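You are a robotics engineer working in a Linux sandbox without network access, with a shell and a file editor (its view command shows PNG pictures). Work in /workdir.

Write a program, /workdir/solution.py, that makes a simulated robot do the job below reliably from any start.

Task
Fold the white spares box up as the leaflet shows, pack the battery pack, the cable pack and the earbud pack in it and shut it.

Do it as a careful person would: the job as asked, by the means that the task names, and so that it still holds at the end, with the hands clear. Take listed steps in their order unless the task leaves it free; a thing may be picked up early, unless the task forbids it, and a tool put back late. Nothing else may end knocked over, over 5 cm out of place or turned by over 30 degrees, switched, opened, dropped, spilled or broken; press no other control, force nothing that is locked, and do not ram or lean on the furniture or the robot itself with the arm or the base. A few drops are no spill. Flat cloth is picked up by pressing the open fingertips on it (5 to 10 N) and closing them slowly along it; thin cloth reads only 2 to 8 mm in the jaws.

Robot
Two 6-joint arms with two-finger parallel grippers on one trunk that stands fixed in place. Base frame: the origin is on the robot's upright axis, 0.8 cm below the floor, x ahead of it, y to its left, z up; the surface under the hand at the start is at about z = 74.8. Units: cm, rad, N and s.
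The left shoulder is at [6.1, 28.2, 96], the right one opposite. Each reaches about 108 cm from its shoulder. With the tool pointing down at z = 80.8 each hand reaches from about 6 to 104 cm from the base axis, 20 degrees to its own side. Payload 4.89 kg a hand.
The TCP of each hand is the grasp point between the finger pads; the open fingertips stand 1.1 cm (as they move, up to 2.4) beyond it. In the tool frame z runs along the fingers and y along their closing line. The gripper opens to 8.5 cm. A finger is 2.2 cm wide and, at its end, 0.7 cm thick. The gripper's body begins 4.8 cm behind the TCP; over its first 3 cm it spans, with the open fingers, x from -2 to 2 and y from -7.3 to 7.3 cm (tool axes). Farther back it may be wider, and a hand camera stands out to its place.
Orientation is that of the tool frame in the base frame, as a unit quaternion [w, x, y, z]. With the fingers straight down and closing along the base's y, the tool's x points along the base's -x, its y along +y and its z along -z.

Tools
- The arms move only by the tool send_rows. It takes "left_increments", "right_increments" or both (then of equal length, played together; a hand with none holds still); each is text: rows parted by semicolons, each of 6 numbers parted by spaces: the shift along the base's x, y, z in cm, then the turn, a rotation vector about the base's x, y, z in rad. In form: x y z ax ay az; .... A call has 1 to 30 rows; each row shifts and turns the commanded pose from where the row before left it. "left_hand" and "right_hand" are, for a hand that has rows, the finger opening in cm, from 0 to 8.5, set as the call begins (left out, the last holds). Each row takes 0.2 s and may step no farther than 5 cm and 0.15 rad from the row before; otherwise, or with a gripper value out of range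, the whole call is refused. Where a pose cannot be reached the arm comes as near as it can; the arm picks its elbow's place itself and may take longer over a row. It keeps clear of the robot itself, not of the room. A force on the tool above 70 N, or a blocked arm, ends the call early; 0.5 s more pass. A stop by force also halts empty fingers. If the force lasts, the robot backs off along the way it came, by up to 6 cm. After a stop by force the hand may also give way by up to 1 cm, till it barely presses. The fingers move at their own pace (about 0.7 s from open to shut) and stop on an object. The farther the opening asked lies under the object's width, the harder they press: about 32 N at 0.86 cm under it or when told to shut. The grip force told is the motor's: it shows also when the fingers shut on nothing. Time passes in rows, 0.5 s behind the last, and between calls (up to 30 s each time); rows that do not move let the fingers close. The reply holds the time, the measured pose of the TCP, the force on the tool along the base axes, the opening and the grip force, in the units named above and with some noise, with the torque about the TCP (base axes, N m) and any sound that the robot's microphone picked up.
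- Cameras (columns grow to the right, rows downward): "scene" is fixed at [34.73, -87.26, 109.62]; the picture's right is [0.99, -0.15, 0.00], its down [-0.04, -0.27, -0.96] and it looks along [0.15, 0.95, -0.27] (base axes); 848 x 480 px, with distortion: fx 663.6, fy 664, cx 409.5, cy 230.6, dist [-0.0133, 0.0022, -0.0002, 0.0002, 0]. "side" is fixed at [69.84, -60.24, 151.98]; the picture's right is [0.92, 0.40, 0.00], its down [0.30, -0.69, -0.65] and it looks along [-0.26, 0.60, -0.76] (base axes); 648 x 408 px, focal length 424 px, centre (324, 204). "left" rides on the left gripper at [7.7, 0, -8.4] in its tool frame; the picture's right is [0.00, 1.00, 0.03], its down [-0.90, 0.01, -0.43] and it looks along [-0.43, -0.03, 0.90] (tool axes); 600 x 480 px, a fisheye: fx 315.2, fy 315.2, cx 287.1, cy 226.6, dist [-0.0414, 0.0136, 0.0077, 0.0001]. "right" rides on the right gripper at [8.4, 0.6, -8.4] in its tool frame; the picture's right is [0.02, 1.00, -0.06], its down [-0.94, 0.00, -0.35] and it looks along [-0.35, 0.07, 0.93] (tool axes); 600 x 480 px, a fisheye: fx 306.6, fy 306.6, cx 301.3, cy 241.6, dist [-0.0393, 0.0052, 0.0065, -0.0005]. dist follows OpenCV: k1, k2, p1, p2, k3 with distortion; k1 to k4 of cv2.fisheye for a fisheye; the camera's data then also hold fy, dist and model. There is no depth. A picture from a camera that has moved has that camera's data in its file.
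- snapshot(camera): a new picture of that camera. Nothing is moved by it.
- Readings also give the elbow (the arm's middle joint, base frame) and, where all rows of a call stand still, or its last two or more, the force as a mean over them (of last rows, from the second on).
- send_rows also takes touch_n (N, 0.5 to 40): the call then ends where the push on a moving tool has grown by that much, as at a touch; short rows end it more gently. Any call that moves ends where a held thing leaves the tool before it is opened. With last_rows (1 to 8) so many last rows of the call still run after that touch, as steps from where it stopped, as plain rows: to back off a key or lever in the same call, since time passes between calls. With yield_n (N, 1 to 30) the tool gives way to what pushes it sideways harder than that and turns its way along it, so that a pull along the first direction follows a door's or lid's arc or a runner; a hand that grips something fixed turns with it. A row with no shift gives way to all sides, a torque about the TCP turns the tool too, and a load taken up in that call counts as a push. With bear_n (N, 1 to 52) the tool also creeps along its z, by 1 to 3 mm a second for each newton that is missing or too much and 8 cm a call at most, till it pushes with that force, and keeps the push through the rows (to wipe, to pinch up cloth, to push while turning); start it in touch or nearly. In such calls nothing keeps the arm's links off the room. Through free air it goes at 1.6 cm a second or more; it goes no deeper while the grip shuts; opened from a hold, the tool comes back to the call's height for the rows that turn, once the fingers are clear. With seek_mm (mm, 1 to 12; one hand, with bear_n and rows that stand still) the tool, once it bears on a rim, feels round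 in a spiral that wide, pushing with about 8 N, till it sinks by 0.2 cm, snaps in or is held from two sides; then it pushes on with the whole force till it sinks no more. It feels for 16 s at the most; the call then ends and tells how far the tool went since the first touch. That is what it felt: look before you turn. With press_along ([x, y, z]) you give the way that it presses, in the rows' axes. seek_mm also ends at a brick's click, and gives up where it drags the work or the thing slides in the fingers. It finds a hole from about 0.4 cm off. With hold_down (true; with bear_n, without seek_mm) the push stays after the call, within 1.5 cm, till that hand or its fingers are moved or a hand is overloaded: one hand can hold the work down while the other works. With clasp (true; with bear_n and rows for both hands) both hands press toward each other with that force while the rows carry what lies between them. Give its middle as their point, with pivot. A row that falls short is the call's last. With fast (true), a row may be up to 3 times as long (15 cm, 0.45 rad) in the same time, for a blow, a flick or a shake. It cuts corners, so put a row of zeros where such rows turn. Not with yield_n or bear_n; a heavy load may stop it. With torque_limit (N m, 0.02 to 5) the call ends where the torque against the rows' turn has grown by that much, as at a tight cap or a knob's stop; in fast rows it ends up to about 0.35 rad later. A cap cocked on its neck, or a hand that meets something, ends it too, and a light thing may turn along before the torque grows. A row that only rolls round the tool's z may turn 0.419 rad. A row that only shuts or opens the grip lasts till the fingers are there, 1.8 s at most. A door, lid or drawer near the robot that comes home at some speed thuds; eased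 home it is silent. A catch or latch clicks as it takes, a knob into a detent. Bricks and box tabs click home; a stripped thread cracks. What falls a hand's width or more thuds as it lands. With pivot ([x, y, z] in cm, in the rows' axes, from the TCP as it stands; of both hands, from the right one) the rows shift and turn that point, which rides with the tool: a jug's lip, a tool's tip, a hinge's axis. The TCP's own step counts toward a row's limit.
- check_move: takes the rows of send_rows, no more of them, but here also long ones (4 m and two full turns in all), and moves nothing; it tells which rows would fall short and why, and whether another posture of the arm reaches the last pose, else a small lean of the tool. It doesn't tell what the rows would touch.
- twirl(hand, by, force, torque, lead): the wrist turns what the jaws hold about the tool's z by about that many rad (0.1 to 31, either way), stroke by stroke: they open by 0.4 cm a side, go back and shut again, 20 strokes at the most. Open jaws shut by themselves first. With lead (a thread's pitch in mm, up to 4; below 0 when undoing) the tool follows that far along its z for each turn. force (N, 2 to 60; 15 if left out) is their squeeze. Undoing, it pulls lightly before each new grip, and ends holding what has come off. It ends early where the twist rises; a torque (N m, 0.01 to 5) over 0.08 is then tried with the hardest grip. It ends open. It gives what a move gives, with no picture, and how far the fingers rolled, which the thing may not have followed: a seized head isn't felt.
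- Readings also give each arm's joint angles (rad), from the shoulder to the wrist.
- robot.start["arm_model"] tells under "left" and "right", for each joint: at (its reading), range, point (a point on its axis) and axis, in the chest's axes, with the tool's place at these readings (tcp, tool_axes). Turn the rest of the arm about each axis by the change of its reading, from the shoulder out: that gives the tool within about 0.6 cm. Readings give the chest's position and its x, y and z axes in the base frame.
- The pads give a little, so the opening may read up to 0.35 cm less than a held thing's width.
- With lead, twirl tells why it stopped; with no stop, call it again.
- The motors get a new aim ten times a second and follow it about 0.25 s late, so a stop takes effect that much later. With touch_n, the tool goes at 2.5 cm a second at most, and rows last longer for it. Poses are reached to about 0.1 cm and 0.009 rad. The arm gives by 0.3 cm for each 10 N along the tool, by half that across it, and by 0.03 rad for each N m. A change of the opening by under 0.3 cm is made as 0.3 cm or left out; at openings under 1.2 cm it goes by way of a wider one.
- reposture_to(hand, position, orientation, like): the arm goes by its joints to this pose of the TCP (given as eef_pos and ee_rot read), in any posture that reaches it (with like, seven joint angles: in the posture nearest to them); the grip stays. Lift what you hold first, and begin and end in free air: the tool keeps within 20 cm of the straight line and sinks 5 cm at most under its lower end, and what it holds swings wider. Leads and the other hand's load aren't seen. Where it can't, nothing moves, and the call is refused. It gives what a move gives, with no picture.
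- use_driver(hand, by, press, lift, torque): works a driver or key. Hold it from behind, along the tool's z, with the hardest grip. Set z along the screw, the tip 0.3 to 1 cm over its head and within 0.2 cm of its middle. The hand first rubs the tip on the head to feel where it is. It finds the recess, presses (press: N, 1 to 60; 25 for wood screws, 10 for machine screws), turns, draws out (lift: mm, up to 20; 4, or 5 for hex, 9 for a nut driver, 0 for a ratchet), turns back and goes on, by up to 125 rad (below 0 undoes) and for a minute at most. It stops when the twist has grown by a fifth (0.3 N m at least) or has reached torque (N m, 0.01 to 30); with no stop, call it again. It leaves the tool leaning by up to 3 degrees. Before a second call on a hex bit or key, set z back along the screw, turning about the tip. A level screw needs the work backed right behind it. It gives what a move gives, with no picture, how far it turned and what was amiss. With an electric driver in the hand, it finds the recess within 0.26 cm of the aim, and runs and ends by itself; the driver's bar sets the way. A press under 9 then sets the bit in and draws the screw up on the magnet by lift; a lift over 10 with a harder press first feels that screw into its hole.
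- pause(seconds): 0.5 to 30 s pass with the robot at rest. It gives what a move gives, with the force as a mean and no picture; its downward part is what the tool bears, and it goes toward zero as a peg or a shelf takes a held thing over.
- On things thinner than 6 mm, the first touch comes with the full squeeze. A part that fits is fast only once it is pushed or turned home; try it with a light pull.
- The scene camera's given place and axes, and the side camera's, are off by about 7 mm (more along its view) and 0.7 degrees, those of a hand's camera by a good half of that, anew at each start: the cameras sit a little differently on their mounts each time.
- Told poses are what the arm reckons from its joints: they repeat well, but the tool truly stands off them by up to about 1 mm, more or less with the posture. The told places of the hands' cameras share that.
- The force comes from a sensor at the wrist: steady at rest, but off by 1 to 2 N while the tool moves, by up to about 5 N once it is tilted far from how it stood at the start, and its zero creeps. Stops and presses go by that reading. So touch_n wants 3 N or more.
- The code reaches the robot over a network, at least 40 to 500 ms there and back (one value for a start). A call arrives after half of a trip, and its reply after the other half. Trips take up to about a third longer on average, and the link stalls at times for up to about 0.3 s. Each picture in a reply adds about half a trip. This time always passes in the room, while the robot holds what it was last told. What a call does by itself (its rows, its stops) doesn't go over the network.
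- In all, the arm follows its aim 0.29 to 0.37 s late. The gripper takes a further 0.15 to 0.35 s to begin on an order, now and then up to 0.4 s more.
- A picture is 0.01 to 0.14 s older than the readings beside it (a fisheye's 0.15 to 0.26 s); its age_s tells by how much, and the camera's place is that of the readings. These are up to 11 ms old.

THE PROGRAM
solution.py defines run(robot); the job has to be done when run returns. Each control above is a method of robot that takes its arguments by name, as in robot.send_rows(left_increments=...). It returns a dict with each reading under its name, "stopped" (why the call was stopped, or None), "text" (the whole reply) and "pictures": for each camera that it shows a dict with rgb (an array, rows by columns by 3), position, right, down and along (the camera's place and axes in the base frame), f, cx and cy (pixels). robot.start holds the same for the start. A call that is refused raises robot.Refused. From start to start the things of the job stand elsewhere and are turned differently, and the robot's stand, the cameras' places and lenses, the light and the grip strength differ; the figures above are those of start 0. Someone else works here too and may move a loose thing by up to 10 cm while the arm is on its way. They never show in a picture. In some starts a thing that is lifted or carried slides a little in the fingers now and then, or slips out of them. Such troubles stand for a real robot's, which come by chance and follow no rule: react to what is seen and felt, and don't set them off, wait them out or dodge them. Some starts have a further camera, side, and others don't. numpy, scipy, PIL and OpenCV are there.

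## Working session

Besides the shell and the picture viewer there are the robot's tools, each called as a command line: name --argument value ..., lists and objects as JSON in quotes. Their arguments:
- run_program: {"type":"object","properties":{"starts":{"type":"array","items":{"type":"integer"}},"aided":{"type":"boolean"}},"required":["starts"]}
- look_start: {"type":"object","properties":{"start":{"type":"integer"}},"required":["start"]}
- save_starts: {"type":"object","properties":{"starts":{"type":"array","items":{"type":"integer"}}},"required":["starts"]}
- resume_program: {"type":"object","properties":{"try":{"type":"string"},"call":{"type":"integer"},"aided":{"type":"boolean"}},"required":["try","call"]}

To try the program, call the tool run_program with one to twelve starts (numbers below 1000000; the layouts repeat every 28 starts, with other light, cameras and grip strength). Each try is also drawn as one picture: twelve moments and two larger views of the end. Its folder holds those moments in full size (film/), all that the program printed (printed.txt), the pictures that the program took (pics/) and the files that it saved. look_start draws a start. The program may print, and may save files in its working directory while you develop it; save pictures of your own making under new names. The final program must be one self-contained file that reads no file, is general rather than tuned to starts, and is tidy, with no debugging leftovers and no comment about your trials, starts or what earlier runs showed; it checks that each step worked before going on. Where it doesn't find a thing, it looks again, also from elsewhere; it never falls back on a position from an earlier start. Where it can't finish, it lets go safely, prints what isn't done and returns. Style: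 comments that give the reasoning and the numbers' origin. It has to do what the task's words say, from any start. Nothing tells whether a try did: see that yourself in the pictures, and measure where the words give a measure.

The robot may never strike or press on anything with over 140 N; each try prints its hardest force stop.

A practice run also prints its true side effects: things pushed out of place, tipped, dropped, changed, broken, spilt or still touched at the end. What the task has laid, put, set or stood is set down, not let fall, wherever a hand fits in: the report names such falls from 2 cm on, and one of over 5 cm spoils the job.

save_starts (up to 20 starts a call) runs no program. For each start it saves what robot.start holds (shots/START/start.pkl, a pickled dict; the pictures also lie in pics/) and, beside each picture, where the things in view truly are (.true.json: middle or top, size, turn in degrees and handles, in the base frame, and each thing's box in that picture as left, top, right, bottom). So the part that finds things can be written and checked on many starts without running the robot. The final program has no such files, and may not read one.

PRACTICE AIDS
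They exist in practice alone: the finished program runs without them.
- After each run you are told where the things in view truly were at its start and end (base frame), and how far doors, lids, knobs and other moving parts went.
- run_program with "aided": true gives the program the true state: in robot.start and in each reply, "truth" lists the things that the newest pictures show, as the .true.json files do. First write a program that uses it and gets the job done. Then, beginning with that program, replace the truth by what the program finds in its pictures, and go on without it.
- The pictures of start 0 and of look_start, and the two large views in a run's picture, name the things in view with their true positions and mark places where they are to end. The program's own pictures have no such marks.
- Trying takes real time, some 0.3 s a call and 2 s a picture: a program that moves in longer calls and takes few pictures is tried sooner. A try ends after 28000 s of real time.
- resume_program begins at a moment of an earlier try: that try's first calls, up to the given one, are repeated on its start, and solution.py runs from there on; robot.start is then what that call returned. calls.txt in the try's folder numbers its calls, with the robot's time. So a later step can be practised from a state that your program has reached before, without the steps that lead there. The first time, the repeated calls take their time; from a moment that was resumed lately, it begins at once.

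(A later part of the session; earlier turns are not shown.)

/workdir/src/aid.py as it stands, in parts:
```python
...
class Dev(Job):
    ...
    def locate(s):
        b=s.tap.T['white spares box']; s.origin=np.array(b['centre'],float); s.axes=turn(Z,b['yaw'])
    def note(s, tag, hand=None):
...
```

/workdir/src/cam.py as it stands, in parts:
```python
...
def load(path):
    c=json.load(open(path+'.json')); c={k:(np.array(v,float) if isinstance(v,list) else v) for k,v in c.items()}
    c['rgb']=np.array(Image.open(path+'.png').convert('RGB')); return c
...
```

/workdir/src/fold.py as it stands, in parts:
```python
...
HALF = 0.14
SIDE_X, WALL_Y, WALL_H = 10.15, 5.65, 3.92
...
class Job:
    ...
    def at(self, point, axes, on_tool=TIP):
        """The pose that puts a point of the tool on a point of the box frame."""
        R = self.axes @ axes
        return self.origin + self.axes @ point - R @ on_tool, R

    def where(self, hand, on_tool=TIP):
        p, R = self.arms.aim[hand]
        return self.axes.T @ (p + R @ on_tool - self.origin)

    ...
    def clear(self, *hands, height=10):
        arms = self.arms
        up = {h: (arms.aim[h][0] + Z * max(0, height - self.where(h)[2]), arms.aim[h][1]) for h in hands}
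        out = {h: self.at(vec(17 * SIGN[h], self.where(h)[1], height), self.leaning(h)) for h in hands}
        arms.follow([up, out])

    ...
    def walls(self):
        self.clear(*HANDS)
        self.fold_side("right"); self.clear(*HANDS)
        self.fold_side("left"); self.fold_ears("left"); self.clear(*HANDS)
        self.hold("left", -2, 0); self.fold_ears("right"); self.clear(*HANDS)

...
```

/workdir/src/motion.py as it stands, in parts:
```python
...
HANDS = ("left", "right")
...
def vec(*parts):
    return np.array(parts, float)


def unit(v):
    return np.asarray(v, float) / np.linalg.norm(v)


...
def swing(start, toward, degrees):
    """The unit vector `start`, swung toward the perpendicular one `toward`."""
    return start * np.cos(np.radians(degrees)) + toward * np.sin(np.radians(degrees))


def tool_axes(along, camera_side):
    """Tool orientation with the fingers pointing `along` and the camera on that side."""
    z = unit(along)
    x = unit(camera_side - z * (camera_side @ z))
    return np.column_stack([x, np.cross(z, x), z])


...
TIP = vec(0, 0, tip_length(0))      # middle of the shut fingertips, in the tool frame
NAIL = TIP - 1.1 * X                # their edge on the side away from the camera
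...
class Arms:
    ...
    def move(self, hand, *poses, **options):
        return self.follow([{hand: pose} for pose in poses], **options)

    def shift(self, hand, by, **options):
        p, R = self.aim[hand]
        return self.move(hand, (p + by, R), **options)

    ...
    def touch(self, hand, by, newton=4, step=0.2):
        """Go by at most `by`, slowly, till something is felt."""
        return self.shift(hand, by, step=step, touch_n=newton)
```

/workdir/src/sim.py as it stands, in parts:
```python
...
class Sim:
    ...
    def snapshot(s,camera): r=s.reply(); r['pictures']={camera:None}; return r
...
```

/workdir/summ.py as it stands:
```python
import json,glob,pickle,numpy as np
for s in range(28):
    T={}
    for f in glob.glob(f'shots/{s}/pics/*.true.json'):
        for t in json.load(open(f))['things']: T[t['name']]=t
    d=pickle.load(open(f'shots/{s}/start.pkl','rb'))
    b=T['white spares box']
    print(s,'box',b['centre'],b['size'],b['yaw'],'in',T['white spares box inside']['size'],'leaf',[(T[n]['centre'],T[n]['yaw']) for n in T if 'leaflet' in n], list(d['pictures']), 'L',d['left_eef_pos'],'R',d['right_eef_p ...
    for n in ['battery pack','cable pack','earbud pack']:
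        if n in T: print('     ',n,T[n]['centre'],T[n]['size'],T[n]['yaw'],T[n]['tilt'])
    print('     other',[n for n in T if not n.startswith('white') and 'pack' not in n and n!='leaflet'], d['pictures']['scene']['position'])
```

```bash
cd /workdir && cat src/fold.py && cat src/aid.py && cat src/main.py && cat src/local.py
```

```text
# ---------------------------------------------------------------- folding
HALF = 0.14
SIDE_X, WALL_Y, WALL_H = 10.15, 5.65, 3.92
EAR_Y = 5.32
LID_D, WING_X, WING_H, FLAP_H = 10.27, 9.7, 3.08, 3.0


class Job:
    def __init__(self, robot):
        self.arms = Arms(robot)
        self.origin, self.axes = np.zeros(3), np.eye(3)

    def note(self, tag, hand=None):
        pass

    def at(self, point, axes, on_tool=TIP):
        """The pose that puts a point of the tool on a point of the box frame."""
        R = self.axes @ axes
        return self.origin + self.axes @ point - R @ on_tool, R

    def where(self, hand, on_tool=TIP):
        p, R = self.arms.aim[hand]
        return self.axes.T @ (p + R @ on_tool - self.origin)

    def felt(self, hand):
        return self.axes.T @ self.arms.force(hand)

    def leaning(self, hand, degrees=0):
        out = X * SIGN[hand]
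        return tool_axes(-swing(Z, out, degrees), out)

    def clear(self, *hands, height=10):
        arms = self.arms
        up = {h: (arms.aim[h][0] + Z * max(0, height - self.where(h)[2]), arms.aim[h][1]) for h in hands}
        out = {h: self.at(vec(17 * SIGN[h], self.where(h)[1], height), self.leaning(h)) for h in hands}
        arms.follow([up, out])

    def hold(self, hand, x, y, lean=28, newton=30, height=10):
        arms, R = self.arms, self.leaning(hand, lean)
        heel = TIP + 1.1 * X
        arms.move(hand, self.at(vec(x, y, height), R, heel), self.at(vec(x, y, 3), R, heel), self.at(vec(x, y, 0.9), R, heel), grip=0)
        if not arms.touch(hand, -1.5 * Z, step=0.3):
            raise Failed("the card is not under the holding hand")
        arms.shift(hand, -Z * newton * arms.GIVE, step=0.4)
        self.note('hold', hand)

    def peel(self, hand, hinge, out, length, degrees, bite=0.4, step=0.4, back=True):
        arms, R = self.arms, tool_axes(-Z, out)
        beside = hinge + out * (length + 0.6)
        arms.move(hand, self.at(beside + self.where(hand)[2] * Z, R, NAIL), grip=0)
        for attempt in range(3):
            arms.move(hand, self.at(beside + 2.5 * Z, R, NAIL), self.at(beside + 0.5 * Z, R, NAIL))
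            arms.touch(hand, -1.5 * Z, step=0.15)
            table = self.where(hand)[2]
            arms.shift(hand, 0.06 * Z)
            arms.touch(hand, self.axes @ out * -1.4, step=0.1)
            edge = self.where(hand, NAIL)
            self.note('edge', hand)
            centre = vec(*edge[:2], table) - out * length
            arc = lambda a, r: self.at(centre + r * swing(out, Z, a) + HALF * (Z - swing(Z, -out, a)), R, NAIL)
            arms.move(hand, *[arc(a, length - bite) for a in [0, 0] + list(np.linspace(0, degrees, 1 + int(np.ceil(np.radians(degrees) * length / step))))], step=step*1.1)
            self.note('peeled', hand)
            if np.linalg.norm(self.felt(hand)) > 2.5:
                return centre + HALF * Z
            arms.move(hand, self.at(beside + (length + 1) * Z, R, NAIL))
        raise Failed("a panel would not lift")

    def fold_side(self, hand):
        out = X * SIGN[hand]
        self.hold(OTHER[hand], -2 * SIGN[hand], 0)
        hinge = self.peel(hand, out * SIDE_X, out, WALL_H, 140)
        R = self.leaning(hand)
        self.arms.move(hand, *[self.at(hinge + 3.6 * swing(out, Z, a), R, NAIL) for a in (120, 100, 80)], self.at(hinge + 5 * swing(out, Z, 65), R, NAIL), step=0.8)
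        self.note('side', hand)

    def fold_ears(self, hand, side=68):
        out = X * SIGN[hand]
        up, inward = swing(out, Z, side), swing(Z, -out, side)
        R = tool_axes(-up, out)
        for end in (-Y, Y):
            spot = lambda a, r=3.3, h=2.0: self.at(out * SIDE_X + end * EAR_Y + up * h + r * swing(end, inward, a), R)
            self.arms.move(hand, spot(-42, h=7), spot(-42))
            self.arms.move(hand, *[spot(a) for a in range(-30, 136, 15)], step=0.9)
            self.note('ear', hand)
            self.arms.move(hand, *[spot(a) for a in (110, 85, 60)], spot(55, h=7), step=1.5)
            self.note('rest', hand)

    def fold_front(self, hand):
        arms = self.arms
        self.hold(OTHER[hand], -3 * SIGN[hand], 2.5)
        foot = -Y * WALL_Y
        self.peel(hand, foot, -Y, 8.3, 75, bite=0.45, step=0.6)
        arms.move(hand, self.at(foot + 9.5 * swing(-Y, Z, 60), tool_axes(-Z, -Y), NAIL))
        self.note('let go', hand)
        R = self.leaning(hand)
        lead = lambda w: R.T @ Y * w / 2 + Z * tip_length(w)
        w = 4.5
        spot = lambda y, z: self.at(vec(0, y, z), R, lead(w))
        arms.move(hand, spot(-16, 8), grip=w)
        arms.move(hand, spot(-16, 2.5))
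        rise = [foot + 8.3 * swing(-Y, Z, a) - vec(0, 1.35, 2) for a in range(35, 96, 10)]
        arms.move(hand, *[spot(*p[1:]) for p in rise], step=0.8)
        self.note('wall up', hand)
        for y, z in ((-5.2, 6.3), (-4.2, 5.9), (-3.4, 5.1), (-2.9, 4.2), (-2.5, 3.3)):
            arms.move(hand, spot(y, z), step=0.5)
            self.note('roll', hand)
        for w, z in ((3.4, 3.0), (3.0, 1.9), (2.3, 1.4)):
            arms.move(hand, spot(-5.8 + w, z), step=0.4, grip=w)
            self.note('pinch', hand)
        self.clear(OTHER[hand])
        for w in (1.6, 0.7):
            arms.move(hand, spot(-5.31 + w / 2, 1.2), step=0.4, grip=w)
            self.note('pinch', hand)
        arms.set_grip(hand, 3)
        self.note('open', hand)

    def fold_leaf(self, hand, hinge, out, length, degrees=160):
        arms, R = self.arms, tool_axes(-Z, out)
        hinge = self.peel(hand, hinge, out, length, 100, bite=0.5)
        spot = lambda a, r: self.at(hinge + r * swing(out, Z, a) - HALF * swing(Z, -out, a), R, NAIL)
        arms.move(hand, spot(80, length - 0.3), spot(55, length), spot(40, length + 1.5), spot(15, length + 1.2), step=1)
        self.note('half', hand)
        arms.move(hand, *[spot(a, length - 0.8) for a in np.linspace(40, degrees, 12)], step=0.6)
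        self.note('over', hand)
        arms.move(hand, *[spot(a, length - 0.8) for a in (135, 110, 85)], spot(60, length + 2), step=1)
        self.note('leaf', hand)

    def shut(self, hand):
        arms = self.arms
        R = tool_axes(-Z, -Y)
        heel = TIP + 1.1 * X
        foot = Y * WALL_Y
        self.hold(OTHER[hand], -7 * SIGN[hand], -1, lean=35)
        spot = lambda a, r: self.at(foot + r * swing(Y, Z, a) + 3 * SIGN[hand] * X, R, heel)
        arms.move(hand, spot(30, 19), spot(1.5, 15.5))
        arms.move(hand, *[spot(a, 14.0) for a in np.linspace(1.5, 40, 12)], step=0.8)
        self.note('lid40', hand)
        arms.move(hand, *[spot(a, 13.8) for a in np.linspace(40, 70, 12)], step=0.8)
        self.note('lid70', hand)

    def walls(self):
        self.clear(*HANDS)
        self.fold_side("right"); self.clear(*HANDS)
        self.fold_side("left"); self.fold_ears("left"); self.clear(*HANDS)
        self.hold("left", -2, 0); self.fold_ears("right"); self.clear(*HANDS)

    def front(self):
        self.fold_front("right"); self.clear(*HANDS)

    def leaves(self):
        for hand in HANDS:
            self.hold(OTHER[hand], -3 * SIGN[hand], 14.5)
            self.fold_leaf(hand, vec(WING_X * SIGN[hand], 15.6, 0), X * SIGN[hand], WING_H)
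            self.clear(*HANDS)


# ---- development aids (not part of the final program)
import pickle
np.set_printoptions(precision=1, suppress=True, linewidth=160)
class Tap:
    def __init__(s, r): s.r=r; s.start=r.start; s.Refused=r.Refused; s.T={}; s.n=0; s.eat(r.start); s.sound=''
    def eat(s, rep):
        s.fresh=set()
        for t in rep.get('truth', []): k=t['name'].replace('white spares box ', ''); s.T[k]=t; s.fresh.add(k)
    def __getattr__(s, k):
        def f(**a):
            rep=getattr(s.r,k)(**a); s.n+=1; s.eat(rep)
            s.sound+=' '.join(l for l in rep['text'].split('\n') if 'sound' in l or 'heard' in l or 'click' in l); return rep
        return f
class Dev(Job):
    def __init__(s, robot):
        s.tap=Tap(robot); super().__init__(s.tap); s.log=[]; s.seen={}; s.f=open('log.txt','w'); s.raw=robot
    def locate(s):
        b=s.tap.T['white spares box']; s.origin=np.array(b['centre'],float); s.axes=turn(Z,b['yaw'])
    def note(s, tag, hand=None):
        T=s.tap.T; now={''.join(w[0] for w in k.split()):round(v['now']) for k,v in T.items() if 'now' in v}
        if 'white spares box' in T: b=T['white spares box']; now['box']='%s/%.0f/%.0f'%(str(np.round(s.axes.T@(b['centre']-s.origin),1)+0.).replace(' ',''),b['yaw'],b['tilt'])
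        ch=' '.join('%s=%s'%kv for kv in now.items() if s.seen.get(kv[0],0)!=kv[1]); s.seen=now
        line='%d %s '%(s.tap.n,tag)
        if hand:
            p,R=s.arms.pose(hand); w=s.arms.opening(hand); f=lambda v:','.join('%.1f'%a for a in v)
            line+='%s(%s) F(%s) '%(hand[0],f(s.axes.T@(p+R[:,2]*tip_length(w)-s.origin)),','.join('%.0f'%a for a in s.felt(hand)))+('w%.2f '%w if w>.05 else '')
        s.f.write(line+ch+' '+s.tap.sound+'\n'); s.f.flush(); s.tap.sound=''
        s.log.append(('%d %s'%(s.tap.n,tag),{h:(*s.arms.pose(h),s.arms.opening(h)) for h in HANDS},dict(T))); pickle.dump(s.log,open('log.pkl','wb'))
        if hasattr(s.raw,'minclear'): s.raw.tag='%d %s'%(s.tap.n,tag)
def run(robot):
    j=Dev(robot); j.locate(); j.clear(*HANDS); j.tap.snapshot(camera='right')
    j.walls(); j.locate(); j.front(); j.locate(); j.leaves()
"""python3 src/local.py [key=value ...]: run solution.py on my local model"""
import sys,os,time; sys.path.insert(0,'/workdir/src')
from sim import *
kw={k:eval(v) for k,v in (a.split('=') for a in sys.argv[1:])}
d=kw.pop('dir','loc'); os.makedirs('/workdir/'+d,exist_ok=True); src=open('/workdir/solution.py').read(); os.chdir('/workdir/'+d)
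s=Sim(**{k:v for k,v in kw.items() if k.islower()}); g={k:v for k,v in kw.items() if k.isupper()}; exec(compile(src,'/workdir/solution.py','exec'),g); t=time.time()
try: g['run'](s)
except g['Failed'] as e: print('FAILED',e)
print('sim %.0fs wall %.0fs'%(s.d.time,time.time()-t))
for k,v in s.minclear.items(): print('  WARN after',k,v)
```

View /workdir/start0/pics/000_side.png

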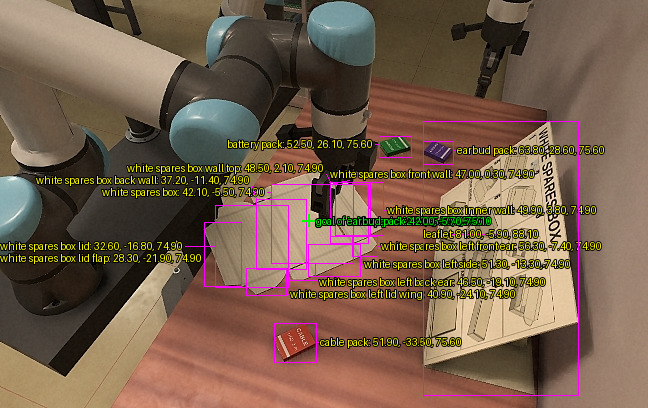

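View /workdir/start0/pics/000_right.png

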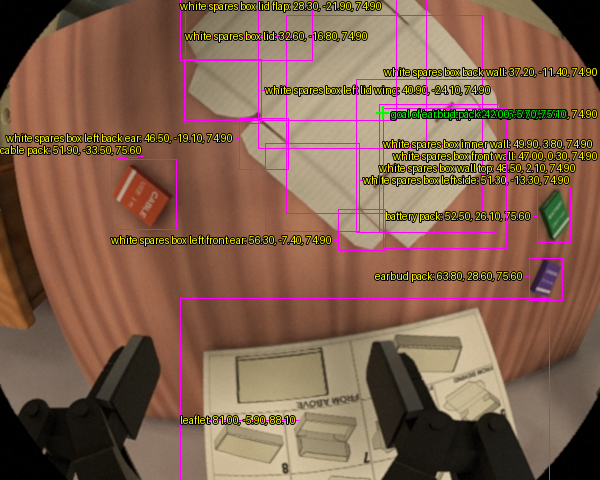

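```bash
cd /workdir && ls v && python3 summ.py | head -60; ls shots/14 shots/14/pics; python3 -c "
import json
for t in json.load(open('shots/14/pics/000_side.true.json')): print(t)
" | head -40
```

```text
a.png
b.png
leaf.png
side0.png
side1.png
0 box [42.1, -5.5, 74.9] [20.3, 11.3, 0.3] 140.0 in [17.6, 7.6] leaf [([81.0, -5.9, 88.1], -81.0)] ['scene', 'right', 'left', 'side'] L [69.41, 28.88, 98.38] R [53.19, -17.69, 100.73]
      battery pack [52.5, 26.1, 75.6] [4.9, 7.0, 1.6] 136.0 0
      cable pack [51.9, -33.5, 75.6] [4.4, 6.5, 1.6] -39.0 0
      earbud pack [63.8, 28.6, 75.6] [4.9, 6.0, 1.6] 76.0 0
     other [] [ 34.73 -87.26 109.62]
1 box [51.2, -7.8, 73.4] [20.3, 11.3, 0.3] -109.0 in [17.6, 7.6] leaf [] ['scene', 'right', 'left', 'side'] L [52.4, 19.91, 98.14] R [60.61, -24.02, 102.59]
      battery pack [52.5, 19.5, 74.1] [4.3, 6.1, 1.5] 6.0 0
      cable pack [68.6, 30.0, 74.0] [4.4, 6.4, 1.5] 137.0 0
      earbud pack [63.6, -33.2, 74.1] [4.4, 5.4, 1.7] -179.0 0
     other [] [ -6.15  98.04 124.92]
2 box [47.0, -2.7, 73.4] [20.3, 11.3, 0.3] -113.0 in [17.6, 7.6] leaf [([84.8, -3.8, 86.5], -94.0)] ['scene', 'right', 'left', 'side'] L [62.66, 34.72, 106.4] R [59.13, -16.92, 102.99]
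      battery pack [39.1, 18.2, 74.1] [4.9, 7.0, 1.7] 42.0 0
      cable pack [51.5, 26.4, 74.0] [4.7, 6.9, 1.5] -139.0 0
      earbud pack [44.5, -25.8, 74.1] [4.3, 5.2, 1.7] -176.0 0
     other [] [  1.97  72.36 108.86]
3 box [62.2, -1.9, 73.5] [20.3, 11.3, 0.3] -107.0 in [17.6, 7.6] leaf [] ['scene', 'right', 'left', 'side'] L [66.59, 36.72, 101.73] R [57.47, -27.6, 97.93]
      battery pack [49.9, 27.8, 74.2] [4.6, 6.6, 1.7] 90.0 0
      cable pack [50.0, 17.7, 74.1] [4.6, 6.6, 1.6] -162.0 0
      earbud pack [47.3, -26.2, 74.1] [4.6, 5.6, 1.5] -39.0 0
     other [] [ 37.07 -81.79 103.57]
4 box [48.2, -12.5, 73.8] [20.3, 11.3, 0.3] -17.0 in [17.6, 7.6] leaf [] ['scene', 'right', 'left', 'side'] L [54.12, 14.72, 107.73] R [50.06, -36.29, 102.82]
      battery pack [57.5, -41.3, 74.4] [4.9, 7.0, 1.6] 71.0 0
      cable pack [53.7, 16.2, 74.4] [4.3, 6.2, 1.6] 105.0 0
      earbud pack [68.6, 14.7, 74.5] [4.6, 5.6, 1.6] -88.0 0
     other [] [  6.99 -79.3  109.64]
5 box [38.8, 21.9, 74.4] [20.3, 11.3, 0.3] -78.0 in [17.6, 7.6] leaf [([73.8, -2.5, 87.5], -100.0)] ['scene', 'right', 'left', 'side'] L [39.41, 52.51, 106.64] R [47.04, 6.2, 107.67]
      battery pack [41.5, 45.0, 75.0] [4.6, 6.6, 1.5] -172.0 0
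      cable pack [43.8, -31.4, 75.1] [4.5, 6.6, 1.7] -137.0 0
      earbud pack [50.0, 40.6, 75.1] [4.4, 5.4, 1.7] -168.0 0
     other [] [ 30.69  95.9  118.54]
6 box [41.1, 3.6, 74.3] [20.3, 11.3, 0.3] -106.0 in [17.6, 7.6] leaf [([83.7, 1.4, 87.4], -79.0)] ['scene', 'right', 'left', 'side'] L [57.57, 37.53, 101.07] R [59.61, -20.9, 106.68]
      battery pack [57.8, 20.5, 75.0] [4.7, 6.8, 1.7] 104.0 0
      cable pack [64.8, -29.9, 75.0] [4.3, 6.3, 1.6] -22.0 0
      earbud pack [34.8, 28.1, 75.0] [4.9, 5.9, 1.6] 35.0 0
     other [] [ 25.2  -79.76 125.04]
7 box [38.3, 4.3, 74.9] [20.3, 11.3, 0.3] -130.0 in [17.6, 7.6] leaf [([76.9, -12.9, 88.0], -88.0)] ['scene', 'right', 'left', 'side'] L [57.33, 38.52, 106.07] R [54.66, -12.34, 103.78]
      battery pack [45.6, 26.5, 75.6] [5.0, 7.1, 1.7] 119.0 0
      cable pack [54.9, 19.3, 75.5] [4.2, 6.1, 1.5] -83.0 0
      earbud pack [34.4, -26.5, 75.5] [4.7, 5.8, 1.6] 18.0 0
     other [] [   9.1  -109.49  132.34]
8 box [48.1, 2.2, 74.9] [20.3, 11.3, 0.3] -105.0 in [17.6, 7.6] leaf [] ['scene', 'right', 'left', 'side'] L [62.67, 40.39, 108.17] R [58.33, -19.23, 108.04]
      battery pack [80.2, 19.4, 75.5] [4.5, 6.4, 1.6] -43.0 0
      cable pack [56.7, 26.1, 75.6] [4.1, 6.0, 1.7] 73.0 0
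      earbud pack [53.9, -19.9, 75.6] [4.3, 5.2, 1.7] 104.0 0
     other [] [ 15.14  74.8  124.09]
9 box [58.8, -4.1, 73.6] [20.3, 11.3, 0.3] -79.0 in [17.6, 7.6] leaf [] ['scene', 'right', 'left', 'side'] L [60.66, 31.37, 105.48] R [63.31, -22.23, 99.75]
      battery pack [60.6, -23.0, 74.3] [4.3, 6.1, 1.7] -57.0 0
      cable pack [76.0, 24.5, 74.2] [4.4, 6.4, 1.5] -58.0 0
      earbud pack [59.4, 20.8, 74.4] [4.8, 5.8, 1.7] 136.0 0
     other [] [ 36.4   77.98 115.45]
10 box [77.4, -3.5, 74.0] [20.3, 11.3, 0.3] 87.0 in [17.6, 7.6] leaf [] ['scene', 'right', 'left', 'side'] L [70.72, 27.02, 101.2] R [68.13, -29.83, 99.01]
      battery pack [67.4, 22.6, 74.6] [4.8, 6.9, 1.5] -123.0 0
      cable pack [87.7, 22.8, 74.6] [4.4, 6.5, 1.6] 126.0 0
      earbud pack [72.1, -27.2, 74.6] [4.6, 5.6, 1.5] 114.0 0
     other [] [ 21.02  66.82 108.95]
11 box [44.5, -2.3, 75.0] [20.3, 11.3, 0.3] -136.0 in [17.6, 7.6] leaf [([78.7, 5.4, 88.1], -96.0)] ['scene', 'right', 'left', 'side'] L [58.53, 26.48, 99.15] R [61.88, -19.29, 108.13]
      battery pack [44.2, 21.0, 75.6] [4.3, 6.2, 1.6] -40.0 0
      cable pack [36.3, -25.7, 75.7] [4.6, 6.7, 1.7] -60.0 0
      earbud pack [66.5, 29.6, 75.6] [4.4, 5.4, 1.5] -4.0 0
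     other [] [ 18.59  80.42 114.68]
shots/14:
pics
start.pkl

shots/14/pics:
000_left.json
000_left.png
000_left.true.json
000_right.json
000_right.png
000_right.true.json
000_scene.json
000_scene.png
000_scene.true.json
000_side.json
000_side.png
000_side.true.json
time_s
thingsException ignored on flushing sys.stdout:
BrokenPipeError: [Errno 32] Broken pipe
```

View /workdir/v/leaf.png

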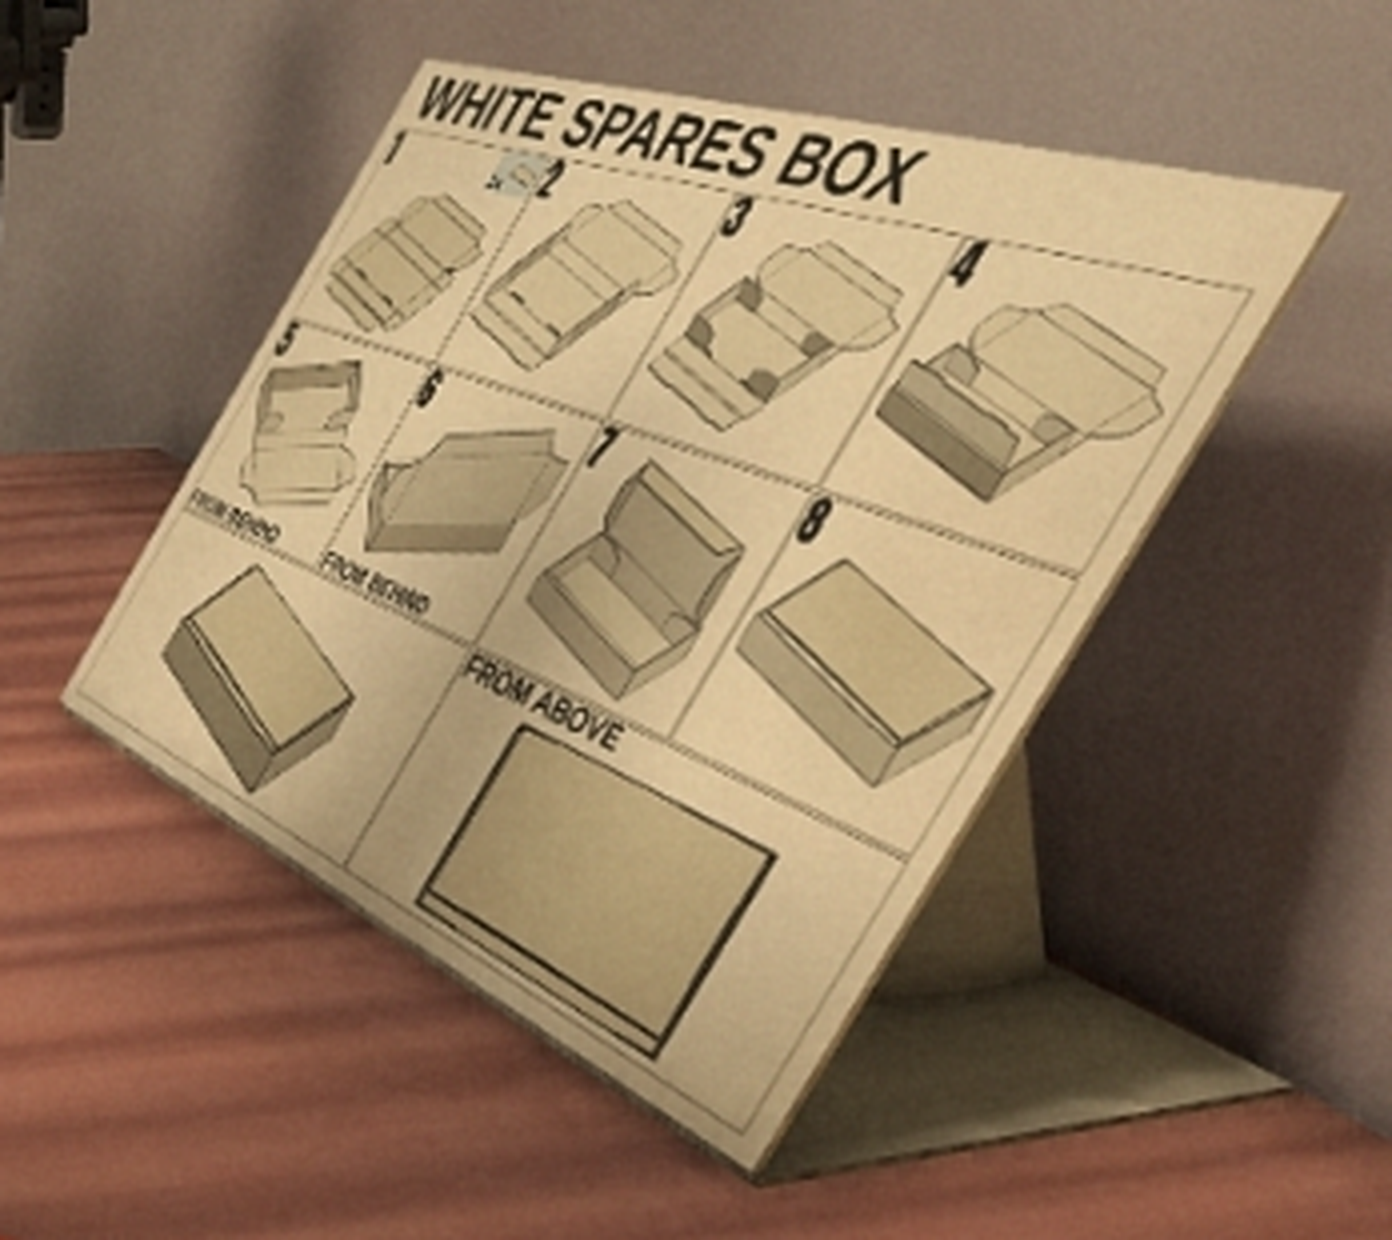

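```bash
cd /workdir && cat loc/log.txt; python3 -c "
import json
for t in json.load(open('shots/14/pics/000_side.true.json'))['things']: print(t)
" | cut -c1-420 | head -40
```

```text
6 hold l(-1.0,-0.0,0.6) F(0,0,30) box=[0.0.0.]/-90/0 
11 edge r(15.2,-0.0,-0.1) F(0,-0,0)  
12 peeled r(8.4,-0.0,2.8) F(-6,1,14) rs=136 rfe=-2 rbe=-2 ls=1 
13 side r(13.4,0.0,4.5) F(0,0,0) rs=70 rfe=0 rbe=0 ls=0 
17 hold r(1.0,-0.0,0.6) F(-0,0,31)  
22 edge l(-15.2,-0.0,-0.1) F(-0,-0,0)  
23 peeled l(-8.5,-0.0,2.8) F(6,1,14) ls=136 lfe=-2 lbe=-2 
24 side l(-13.4,-0.0,4.5) F(0,0,0) ls=70 lfe=0 lbe=0 
26 ear l(-8.7,-3.0,2.8) F(1,-1,1) ls=63 lfe=156 
27 rest l(-10.3,-7.2,7.5) F(0,0,0) ls=70 lfe=87 
29 ear l(-8.7,3.0,2.8) F(1,1,1) ls=63 lbe=156 
30 rest l(-10.3,7.2,7.5) F(0,0,0) ls=70 lbe=86 
34 hold l(-1.0,-0.0,0.6) F(0,-0,31)  
36 ear r(8.7,-3.0,2.7) F(-1,-1,1) rs=63 rfe=156 
37 rest r(10.3,-7.2,7.5) F(0,0,0) rs=70 rfe=86 
39 ear r(8.7,3.0,2.8) F(-1,1,1) rs=63 rbe=156 
40 rest r(10.3,7.2,7.5) F(0,0,0) rs=70 rbe=86 
44 hold l(-2.0,2.5,0.6) F(0,0,31)  
49 edge r(-0.0,-15.1,-0.1) F(-0,-0,0)  
50 peeled r(-0.0,-8.9,7.5) F(0,0,0) fw=6 wt=1 
55 edge r(-0.0,-15.0,-0.1) F(0,-0,0)  
56 peeled r(-0.0,-8.9,7.5) F(-0,-3,-2) fw=68 wt=8 iw=6 box=[0.0.10.]/-90/0 
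57 let go r(-0.0,-11.5,8.2) F(0,0,0) fw=31 wt=1 iw=0 
60 wall up r(-0.0,-8.6,6.3) F(-1,-4,2) w4.49 fw=90 wt=8 iw=5 rfe=91 lfe=91 box=[0.0.0.]/-90/0 
61 roll r(0.0,-7.8,6.3) F(1,-13,-0) w4.46 fw=98 wt=7 iw=4 rfe=110 lfe=110 box=[0.0.10.]/-90/0 
62 roll r(0.2,-7.2,6.2) F(6,-26,10) w4.41 fw=104 wt=3 iw=-1 rs=66 rfe=121 ls=66 lfe=121 box=[0.10.40.]/-88/0 
63 roll r(0.2,-6.4,5.8) F(7,-27,24) w4.41 fw=113 wt=-2 iw=-6 rs=57 rfe=128 ls=57 lfe=128 box=[0.10.50.]/-88/0 
64 roll r(0.1,-5.9,4.8) F(4,-29,23) w4.41 fw=126 wt=-8 iw=-24 rs=41 rfe=140 ls=41 lfe=140 box=[0.10.60.]/-87/0 
65 roll r(0.1,-5.7,3.9) F(4,-33,23) w4.39 fw=131 wt=-4 iw=-36 rs=30 ls=30 box=[0.20.70.]/-87/0 
66 pinch r(0.1,-5.0,3.4) F(5,-29,14) w3.29 wt=-5 rs=28 rfe=139 ls=28 lfe=139 box=[0.20.80.]/-86/0 
67 pinch r(0.1,-4.7,3.0) F(4,-17,41) w2.95 fw=133 wt=-4 iw=-41 rs=24 ls=24 
68 pinch r(0.1,-4.6,2.9) F(6,-3,52) w2.30 fw=134 wt=0 iw=-52 rs=19 ls=19 
{'name': 'white spares box', 'centre': [38.0, -14.5, 73.3], 'size': [20.3, 11.3, 0.3], 'yaw': -99.0, 'tilt': 0, 'foot_top_z': [73.1, 73.4], 'box': [315, 168, 388, 244]}
{'name': 'battery pack', 'centre': [43.3, -34.5, 73.9], 'size': [4.3, 6.2, 1.6], 'yaw': 68.0, 'tilt': 0, 'foot_top_z': [73.1, 74.7], 'box': [282, 136, 313, 156]}
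{'name': 'white spares box inside', 'top': [38.2, -14.6, 73.4], 'size': [17.6, 7.6], 'yaw': -99.0}
{'name': 'cable pack', 'centre': [38.0, 10.6, 73.9], 'size': [4.7, 6.9, 1.6], 'yaw': -132.0, 'tilt': 0, 'foot_top_z': [73.1, 74.7], 'box': [370, 282, 423, 326]}
{'name': 'earbud pack', 'centre': [67.9, 12.6, 73.9], 'size': [4.8, 5.9, 1.5], 'yaw': 162.0, 'tilt': 0, 'foot_top_z': [73.1, 74.6], 'box': [180, 338, 225, 382]}
{'name': 'white spares box right lid wing', 'centre': [51.0, -28.0, 73.3], 'handles': [[51.7, -29.0, 73.3]], 'moves': 'turns', 'axis': [-0.99, 0.16, 0.0], 'pivot': [51.0, -26.5, 73.3], 'now': 0.0, 'shut_open': [90.0, 0.0], 'box': [248, 166, 292, 177]}
{'name': 'white spares box right back ear', 'centre': [43.5, -27.7, 73.3], 'handles': [[45.2, -27.6, 73.3]], 'moves': 'turns', 'axis': [-0.16, -0.99, 0.0], 'pivot': [41.3, -27.4, 73.3], 'now': 0.0, 'shut_open': [90.0, 0.0], 'box': [293, 161, 316, 173]}
{'name': 'white spares box lid', 'centre': [52.6, -17.0, 73.3], 'moves': 'turns', 'axis': [-0.16, -0.99, 0.0], 'pivot': [47.5, -16.1, 73.3], 'now': -0.0, 'shut_open': [90.0, 0.0], 'box': [242, 174, 302, 248]}
{'name': 'white spares box right side', 'centre': [36.0, -26.5, 73.3], 'moves': 'turns', 'axis': [-0.99, 0.16, 0.0], 'pivot': [36.4, -24.6, 73.3], 'now': 0.0, 'shut_open': [90.0, 0.0], 'box': [314, 157, 367, 172]}
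{'name': 'white spares box lid flap', 'centre': [59.1, -18.1, 73.3], 'handles': [[59.9, -18.2, 73.3]], 'moves': 'turns', 'axis': [-0.16, -0.99, 0.0], 'pivot': [57.6, -17.8, 73.3], 'now': 0.0, 'shut_open': [90.0, 0.0], 'box': [225, 179, 245, 245]}
{'name': 'white spares box back wall', 'centre': [45.6, -15.8, 73.3], 'moves': 'turns', 'axis': [-0.16, -0.99, 0.0], 'pivot': [43.6, -15.5, 73.3], 'now': -0.0, 'shut_open': [90.0, 0.0], 'box': [295, 172, 324, 245]}
{'name': 'white spares box left lid wing', 'centre': [54.6, -6.0, 73.3], 'handles': [[55.6, -5.3, 73.3]], 'moves': 'turns', 'axis': [0.99, -0.16, 0.0], 'pivot': [54.2, -7.4, 73.3], 'now': 0.0, 'shut_open': [90.0, 0.0], 'box': [247, 243, 298, 260]}
{'name': 'leaflet', 'centre': [81.5, -12.0, 86.4], 'size': [42.0, 19.3, 26.5], 'yaw': -95.0, 'tilt': 0, 'foot_top_z': [73.1, 99.7], 'box': [0, 59, 172, 377]}
{'name': 'white spares box right front ear', 'centre': [28.4, -25.2, 73.3], 'handles': [[26.7, -24.5, 73.3]], 'moves': 'turns', 'axis': [0.16, 0.99, 0.0], 'pivot': [30.8, -25.7, 73.3], 'now': 0.0, 'shut_open': [90.0, 0.0], 'box': [365, 157, 391, 168]}
{'name': 'white spares box left back ear', 'centre': [47.5, -3.9, 73.3], 'handles': [[48.9, -4.9, 73.3]], 'moves': 'turns', 'axis': [-0.16, -0.99, 0.0], 'pivot': [45.3, -3.4, 73.3], 'now': 0.0, 'shut_open': [90.0, 0.0], 'box': [300, 244, 328, 260]}
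{'name': 'white spares box front wall', 'centre': [30.5, -13.3, 73.3], 'moves': 'turns', 'axis': [0.16, 0.99, 0.0], 'pivot': [32.4, -13.6, 73.3], 'now': -0.0, 'shut_open': [90.0, 0.0], 'box': [369, 167, 410, 239]}
```

```bash
cd /workdir && cat > src/main.py <<'EOF'
def chain(fw,th):
    d=lambda a: swing(-Y,Z,a)
    return -Y*WALL_Y+WALL_H*d(fw)+.68*d(fw+th/2)+3.7*d(fw+th)-(HALF-.06)*swing(Z,Y,fw+th)
def hold2(j,hand,x,y,R,newton=30):
    arms=j.arms; low=TIP+vec(-1.1*np.sign(R[2,0]),-.7*np.sign(round(R[2,1],3)),0)
    arms.move(hand, j.at(vec(x,y,10),R,low), j.at(vec(x,y,3),R,low), j.at(vec(x,y,.9),R,low), grip=0)
    arms.touch(hand,-1.5*Z,step=.3); arms.shift(hand,-Z*newton*arms.GIVE,step=.4); j.note('hold',hand)
def front(j):
    arms=j.arms; hand='right'; x=2.5*X
    hold2(j,'left',-6,0,tool_axes(-unit(Z+.36*Y-.2*X),-Y))
    R=tool_axes(-Z,-Y); beside=x-Y*14.55
    arms.move(hand,j.at(beside+10*Z,R,NAIL),j.at(beside+2.5*Z,R,NAIL),j.at(beside+.5*Z,R,NAIL),grip=0)
    arms.touch(hand,-1.5*Z,step=.15); arms.shift(hand,.06*Z); arms.touch(hand,j.axes@Y*1.4,step=.1); j.note('edge',hand)
    off=j.where(hand,NAIL)-chain(0,0)
    P=lambda fw,th,b=.4: j.at(off+chain(fw,th)-b*swing(-Y,Z,fw),R,NAIL)
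    arms.move(hand,P(0,0),P(0,0)); j.note('bite',hand)
    for seg in ([(2,3),(4,6),(6,9)],[(9,12),(12,15),(16,17)],[(20,18),(25,19),(30,20)],[(a,20) for a in range(35,61,5)],[(a,20) for a in range(65,91,5)],[(90,30),(90,40)],[(90,50),(90,60),(90,70)],[(90,80),(90,90)],[(85,100),(80,110)]):
        arms.move(hand,*[P(*s) for s in seg],step=.8); j.note('arc%s'%(seg[-1],),hand)
    arms.move(hand,*[P(*s) for s in ((75,90),(60,70),(45,50),(30,30))],step=1.); arms.shift(hand,4*Z); j.note('rest',hand)
def run(robot):
    j=Dev(robot); j.locate(); j.clear(*HANDS); j.tap.snapshot(camera='right')
    try:
        j.walls(); j.locate(); front(j)
    except Failed as e: print(e)
EOF
sed -i "s/str(np.round(s.axes.T@(b\['centre'\]-s.origin),1)+0.).replace(' ','')/','.join('%.1f'%(a+0.) for a in np.round(s.axes.T@(b['centre']-s.origin),1))/" src/aid.py
./mk && python3 src/local.py && tail -14 loc/log.txt
```

```text
sim 99s wall 28s
40 rest r(10.3,7.2,7.5) F(0,0,0) rs=70 rbe=86 
44 hold l(-5.4,-1.0,0.6) F(0,-1,30)  
48 edge r(2.5,-15.1,-0.1) F(-0,-0,-0)  
49 bite r(2.5,-15.0,-0.1) F(2,-11,0) box=0.0,0.1,0.0/-90/0 
50 arc(6, 9) r(2.6,-14.8,1.4) F(2,-10,0) fw=6 wt=4 iw=4 
51 arc(16, 17) r(2.6,-14.2,3.2) F(2,-10,1) fw=15 wt=10 iw=8 
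52 arc(30, 20) r(2.5,-12.8,5.0) F(0,0,0) fw=3 wt=0 iw=0 
53 arc(60, 20) r(2.5,-9.5,7.3) F(0,0,0)  
54 arc(90, 20) r(2.5,-5.4,7.7) F(0,0,0)  
55 arc(90, 40) r(2.5,-4.2,7.0) F(0,0,0)  
56 arc(90, 70) r(2.5,-2.9,5.4) F(0,0,0)  
57 arc(90, 90) r(2.5,-2.6,4.1) F(0,0,0)  
58 arc(80, 110) r(2.5,-3.2,3.4) F(0,0,0)  
60 rest r(2.5,-12.2,9.4) F(0,0,0)  
```

run_program --starts '[3]' --aided true

```text
start 3: the program ran to its end; ended at 66 s after 25 calls; force stops 0; side effects: order box is still touched; picture: runs/012_start3/film.png
truly, at the start (base frame, cm): white spares box middle [62.2, -1.9, 73.5], turned -107.0 degrees; battery pack middle [49.9, 27.8, 74.2], turned 90.0 degrees; white spares box inside top [62.3, -2.0, 73.6], turned -107.0 degrees; cable pack middle [50.0, 17.7, 74.1], turned -162.0 degrees; earbud pack middle [47.3, -26.2, 74.1], turned -39.0 degrees; white spares box right side middle [58.6, -13.5, 73.5], turned to 0.0 degrees (shut 90.0, open 0.0); white spares box right back ear middle [65.8, -15.7, 73.5], turned to 0.0 degrees (shut 90.0, open 0.0); white spares box right front ear middle [51.2, -11.2, 73.5], turned to 0.0 degrees (shut 90.0, open 0.0); white spares box right lid wing middle [73.2, -17.0, 73.5], turned to 0.0 degrees (shut 90.0, open 0.0); white spares box back wall middle [69.5, -4.2, 73.5], turned to -0.0 degrees (shut 90.0, open 0.0); white spares box front wall middle [54.9, 0.3, 73.5], turned to -0.0 degrees (shut 90.0, open 0.0); white spares box lid middle [76.2, -6.3, 73.5], turned to -0.0 degrees (shut 90.0, open 0.0); white spares box wall top middle [52.7, 1.0, 73.5], turned to -0.0 degrees (shut 90.0, open 0.0); white spares box left front ear middle [58.4, 11.9, 73.5], turned to 0.0 degrees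 (shut 90.0, open 0.0); white spares box inner wall middle [50.6, 1.7, 73.5], turned to 0.0 degrees (shut 90.0, open 0.0); white spares box left side middle [65.8, 9.6, 73.5], turned to 0.0 degrees (shut 90.0, open 0.0)
truly, at the end (base frame, cm): white spares box middle [62.6, -0.6, 73.5], turned -108.0 degrees; battery pack middle [49.9, 27.8, 74.2], turned 90.0 degrees; white spares box inside top [62.7, -0.7, 73.6], turned -108.0 degrees; cable pack middle [50.0, 17.7, 74.1], turned -162.0 degrees; earbud pack middle [47.3, -26.2, 74.1], turned -39.0 degrees; white spares box back wall middle [69.8, -3.0, 73.5], turned to 0.0 degrees (shut 90.0, open 0.0); white spares box front wall middle [55.3, 1.7, 73.5], turned to 0.0 degrees (shut 90.0, open 0.0); white spares box right side middle [58.8, -12.2, 73.5], turned to 1.3 degrees (shut 90.0, open 0.0); white spares box wall top middle [53.1, 2.4, 73.5], turned to -0.0 degrees (shut 90.0, open 0.0); white spares box right back ear middle [66.0, -14.4, 73.5], turned to 0.0 degrees (shut 90.0, open 0.0); white spares box left side middle [66.3, 10.9, 73.5], turned to 0.0 degrees (shut 90.0, open 0.0); white spares box right front ear middle [51.5, -9.7, 73.5], turned to 0.0 degrees (shut 90.0, open 0.0); white spares box inner wall middle [51.0, 3.1, 73.5], turned to -0.0 degrees (shut 90.0, open 0.0); white spares box left back ear middle [73.5, 8.6, 73.5], turned to 0.0 degrees (shut 90.0, open 0.0); white spares box left front ear middle [58.9, 13.3, 73.5], turned to 0.0 degrees (shut 90.0, open 0.0); white spares box lid middle [76.6, -5.2, 73.5], turned to 0.0 degrees (shut 90.0, open 0.0)
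truly, parts that move: white spares box right side turns from 90 (shut) to 0 (open) degrees: 0 at the start, 0 to 1.4 on the way, 1.3 at the end; white spares box right back ear turns from 90 (shut) to 0 (open) degrees: 0 at the start, 0 to 0 on the way, 0 at the end; white spares box right front ear turns from 90 (shut) to 0 (open) degrees: 0 at the start, 0 to 0 on the way, 0 at the end; white spares box right lid wing turns from 90 (shut) to 0 (open) degrees: 0 at the start, 0 to 0 on the way, 0 at the end; white spares box back wall turns from 90 (shut) to 0 (open) degrees: -0 at the start, -0 to -0 on the way, 0 at the end; white spares box front wall turns from 90 (shut) to 0 (open) degrees: -0 at the start, -0 to -0 on the way, 0 at the end; white spares box lid turns from 90 (shut) to 0 (open) degrees: -0 at the start, -0 to -0 on the way, 0 at the end; white spares box wall top turns from 90 (shut) to 0 (open) degrees: -0 at the start, -0 to -0 on the way, -0 at the end
a panel would not lift
```

```bash
cd /workdir && cat runs/012_start3/log.txt; cut -c1-220 runs/012_start3/calls.txt; cat src/job0.py; cat runs/009_start14/printed.txt | head -40
```

```text
6 hold l(-1.0,0.0,0.6) F(0,-6,22) box=0.0,0.0,0.0/-107/0 
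11 edge r(14.4,0.0,-0.1) F(2,-0,0) box=-0.8,0.0,0.0/-108/0 
12 peeled r(7.8,0.0,2.3) F(0,-0,-0) rs=1 box=-1.3,0.0,0.0/-108/0 
17 edge r(14.3,-0.0,-0.1) F(0,0,-0)  
18 peeled r(7.8,-0.0,2.3) F(0,-0,0) box=-1.4,0.0,0.0/-108/0 
23 edge r(14.3,0.0,-0.1) F(0,0,-0)  
24 peeled r(7.8,-0.0,2.3) F(0,-0,-0)  
1 3.9 s send_rows
2 4.4 s snapshot
3 6.0 s send_rows
4 8.7 s send_rows
5 10.7 s send_rows
6 12.3 s send_rows
7 14.6 s send_rows
8 16.3 s send_rows
9 18.7 s send_rows
10 20.0 s send_rows
11 23.9 s send_rows
12 30.4 s send_rows
13 32.1 s send_rows
14 33.5 s send_rows
15 35.8 s send_rows
16 37.1 s send_rows
17 40.9 s send_rows
18 47.4 s send_rows
19 49.1 s send_rows
20 50.6 s send_rows
21 52.9 s send_rows
22 54.2 s send_rows
23 58.0 s send_rows
24 64.5 s send_rows
25 66.2 s send_rows
D=np.radians; SG={'left':-1,'right':1}
class Job:
    def __init__(s,robot):
        s.b=Bot(robot); s.r=robot; s.loc()
    def loc(s):
        T=s.b.T; s.c,s.R=boxframe(s.b)
    def W(s,*p): return s.c+s.R@(A(*p) if len(p)==3 else p[0])
    def P(s,p,R,pt=(0,0,TIP)):
        R=s.R@R; return s.W(np.array(p,float))-R@np.array(pt,float),R
    def tip(s,h,pt=(0,0,TIP)):
        p,R=s.b.pose(h); return s.R.T@(p+R@np.array(pt,float)-s.c)
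    def st(s,tag,h,full=False):
        a=s.b.ang(); snd=[l for l in s.b.last['text'].split('\n') if 'sound' in l or 'hear' in l]
        print(tag,s.tip(h),np.round(s.R.T@s.b.F(h),1),a if full else a.split(']')[1][8:],*snd)
    def up(s,hs=H,dz=9):
        s.b.sync(hs); s.b.go({k:(s.b.cmd[k][0]+Z*max(0,dz-s.tip(k)[2]),None) for k in hs})
        s.b.go({k:s.P((SG[k]*16,0,dz),frame(-Z,X*SG[k])) for k in hs})
    def hold(s,h,x,y,f=30,lean=.45):
        b=s.b; e=X*(1 if h=='right' else -1); R=frame(-Z*np.cos(lean)-e*np.sin(lean),e)
        b.move(h,*s.P((x,y,9),R),grip=0); b.move(h,*s.P((x,y,1.2),R)); b.rel(h,(0,0,-2),step=.3,touch_n=4)
        b.move(h,minrows=5,bear_n=f,hold_down=True,press_along=[0,0,-1])
    def lift(s,h,hinge,e,r,d=.45,upto=55,R=None):
        b=s.b; R=frame(-Z,e) if R is None else R; pt=(-1.1*np.sign(R[:,0]@e),0,TIP); hinge=np.array(hinge,float)
        b.move(h,*s.P(hinge+e*(r+.7)+Z*6,R,pt),grip=0)
        for k in range(4):
            b.move(h,*s.P(hinge+e*(r+.7)+Z*.4,R,pt))
            b.rel(h,(0,0,-1.5),step=.2,touch_n=4); z0=b.cmd[h][0][2]
            b.rel(h,Z*.07,minrows=2)
            b.rel(h,-s.R@e*1.5,step=.15,touch_n=4); s.st('edge',h)
            p0=b.cmd[h][0].copy(); p0[2]=z0+.02; E=s.R@e
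            P=[(p0-E*r+(r-d-max(0,t-.6))*(E*np.cos(t)+Z*np.sin(t)),s.R@R) for t in D(np.r_[0,np.arange(0,upto+1,5)])]
            b.send({h:P}); s.st('arc',h)
            if b.F(h)@E>1.5: return True
            b.rel(h,E*(r*.5+1))
    def side(s,sg):
        b=s.b; h,o=('right','left')[::sg]; e=X*sg; R=frame(-Z,e); pt=(-1.1,0,TIP)
        s.hold(o,-3*sg,0)
        if not s.lift(h,e*10.15,e,3.92): raise SystemExit
        arc=lambda t:s.P(e*10.15+3.1*(e*np.cos(D(t))+Z*np.sin(D(t)))+.14*(e*np.sin(D(t))-Z*np.cos(D(t))),R,pt)
        b.send({h:[arc(t) for t in range(70,121,10)]}); s.st('120',h)
        for t in (130,140,150,160,170):
            b.send({h:[arc(t-5),arc(t)]}); s.st(t,h)
            if np.linalg.norm(b.F(h))>25: break
        b.rel(h,Z*4); b.rel(h,Z*2); s.st('rest',h)
        s.up()
    def ears(s,sg):
        b=s.b; h,o=('right','left')[::sg]; e=X*sg
        s.hold(o,-5*sg,0)
        th=D(b.T[h+' side']['now']); u=e*np.cos(th)+Z*np.sin(th); n=-e*np.sin(th)+Z*np.cos(th); R=frame(-u,e)
        for fy in (-1,1):
            pos=lambda a,r=3.4,k=2:s.P(e*10.15+Y*fy*5.32+u*k+r*(Y*fy*np.cos(D(a))+n*np.sin(D(a))),R)
            b.move(h,*pos(-40,k=6)); b.move(h,*pos(-40))
            b.send({h:[pos(a) for a in range(-30,111,10)]}); s.st('ear',h)
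            for a in (125,140,150):
                b.send({h:[pos(a-5),pos(a)]}); s.st(a,h)
                if np.linalg.norm(b.F(h))>12: break
            b.move(h,*pos(90,5.5)); b.rel(h,s.R@u*5); s.st('rest',h)
        s.up()

press [13.07  0.01  0.09] [ 0.6 -1.   6.1] box [38.0, -14.5, 73.3] -99.0 0 
drag [11.19  0.03  0.1 ] [ 4.1 -0.2  8.3] box [38.5, -12.9, 73.3] -100.0 0 
press [-13.03  -0.11   0.11] [-1.2 -0.7  5.1] box [38.5, -12.9, 73.3] -100.0 0 
turn [-10.92   6.81   0.11] [-2.9 -2.8  8.3] box [41.2, -14.8, 73.3] -116.0 0 
turn [ 9.1  -6.93  0.16] [-0.1 -0.2  0.1] 0 
turn [-13.24   5.28   0.09] [2.1 2.4 7.5] box [41.7, -13.4, 73.3] -107.0 0 
turn [10.52  0.66  0.12] [ 0.4 -1.   2. ] 0 
edge [15.22 -0.05 -0.09] [ 1.2  0.1 -0.4] 0 
arc [13.2  -0.08  2.65] [ 0.4 -0.7 -0.3] 0 
edge [15.23 -0.01 -0.09] [ 1.3 -0.2  0. ] 0 
arc [13.18 -0.03  2.57] [ 0.4 -0.1  0. ] 0 
edge [15.2   0.02 -0.06] [1.2 0.4 0.2] 0 
arc [13.19  0.11  2.56] [0.5 0.1 0. ] 0 
edge [15.21 -0.01 -0.11] [ 1.8  0.3 -0.3] 0 
arc [13.19 -0.    2.63] [ 0.9 -0.1 -0.2] 0 
```

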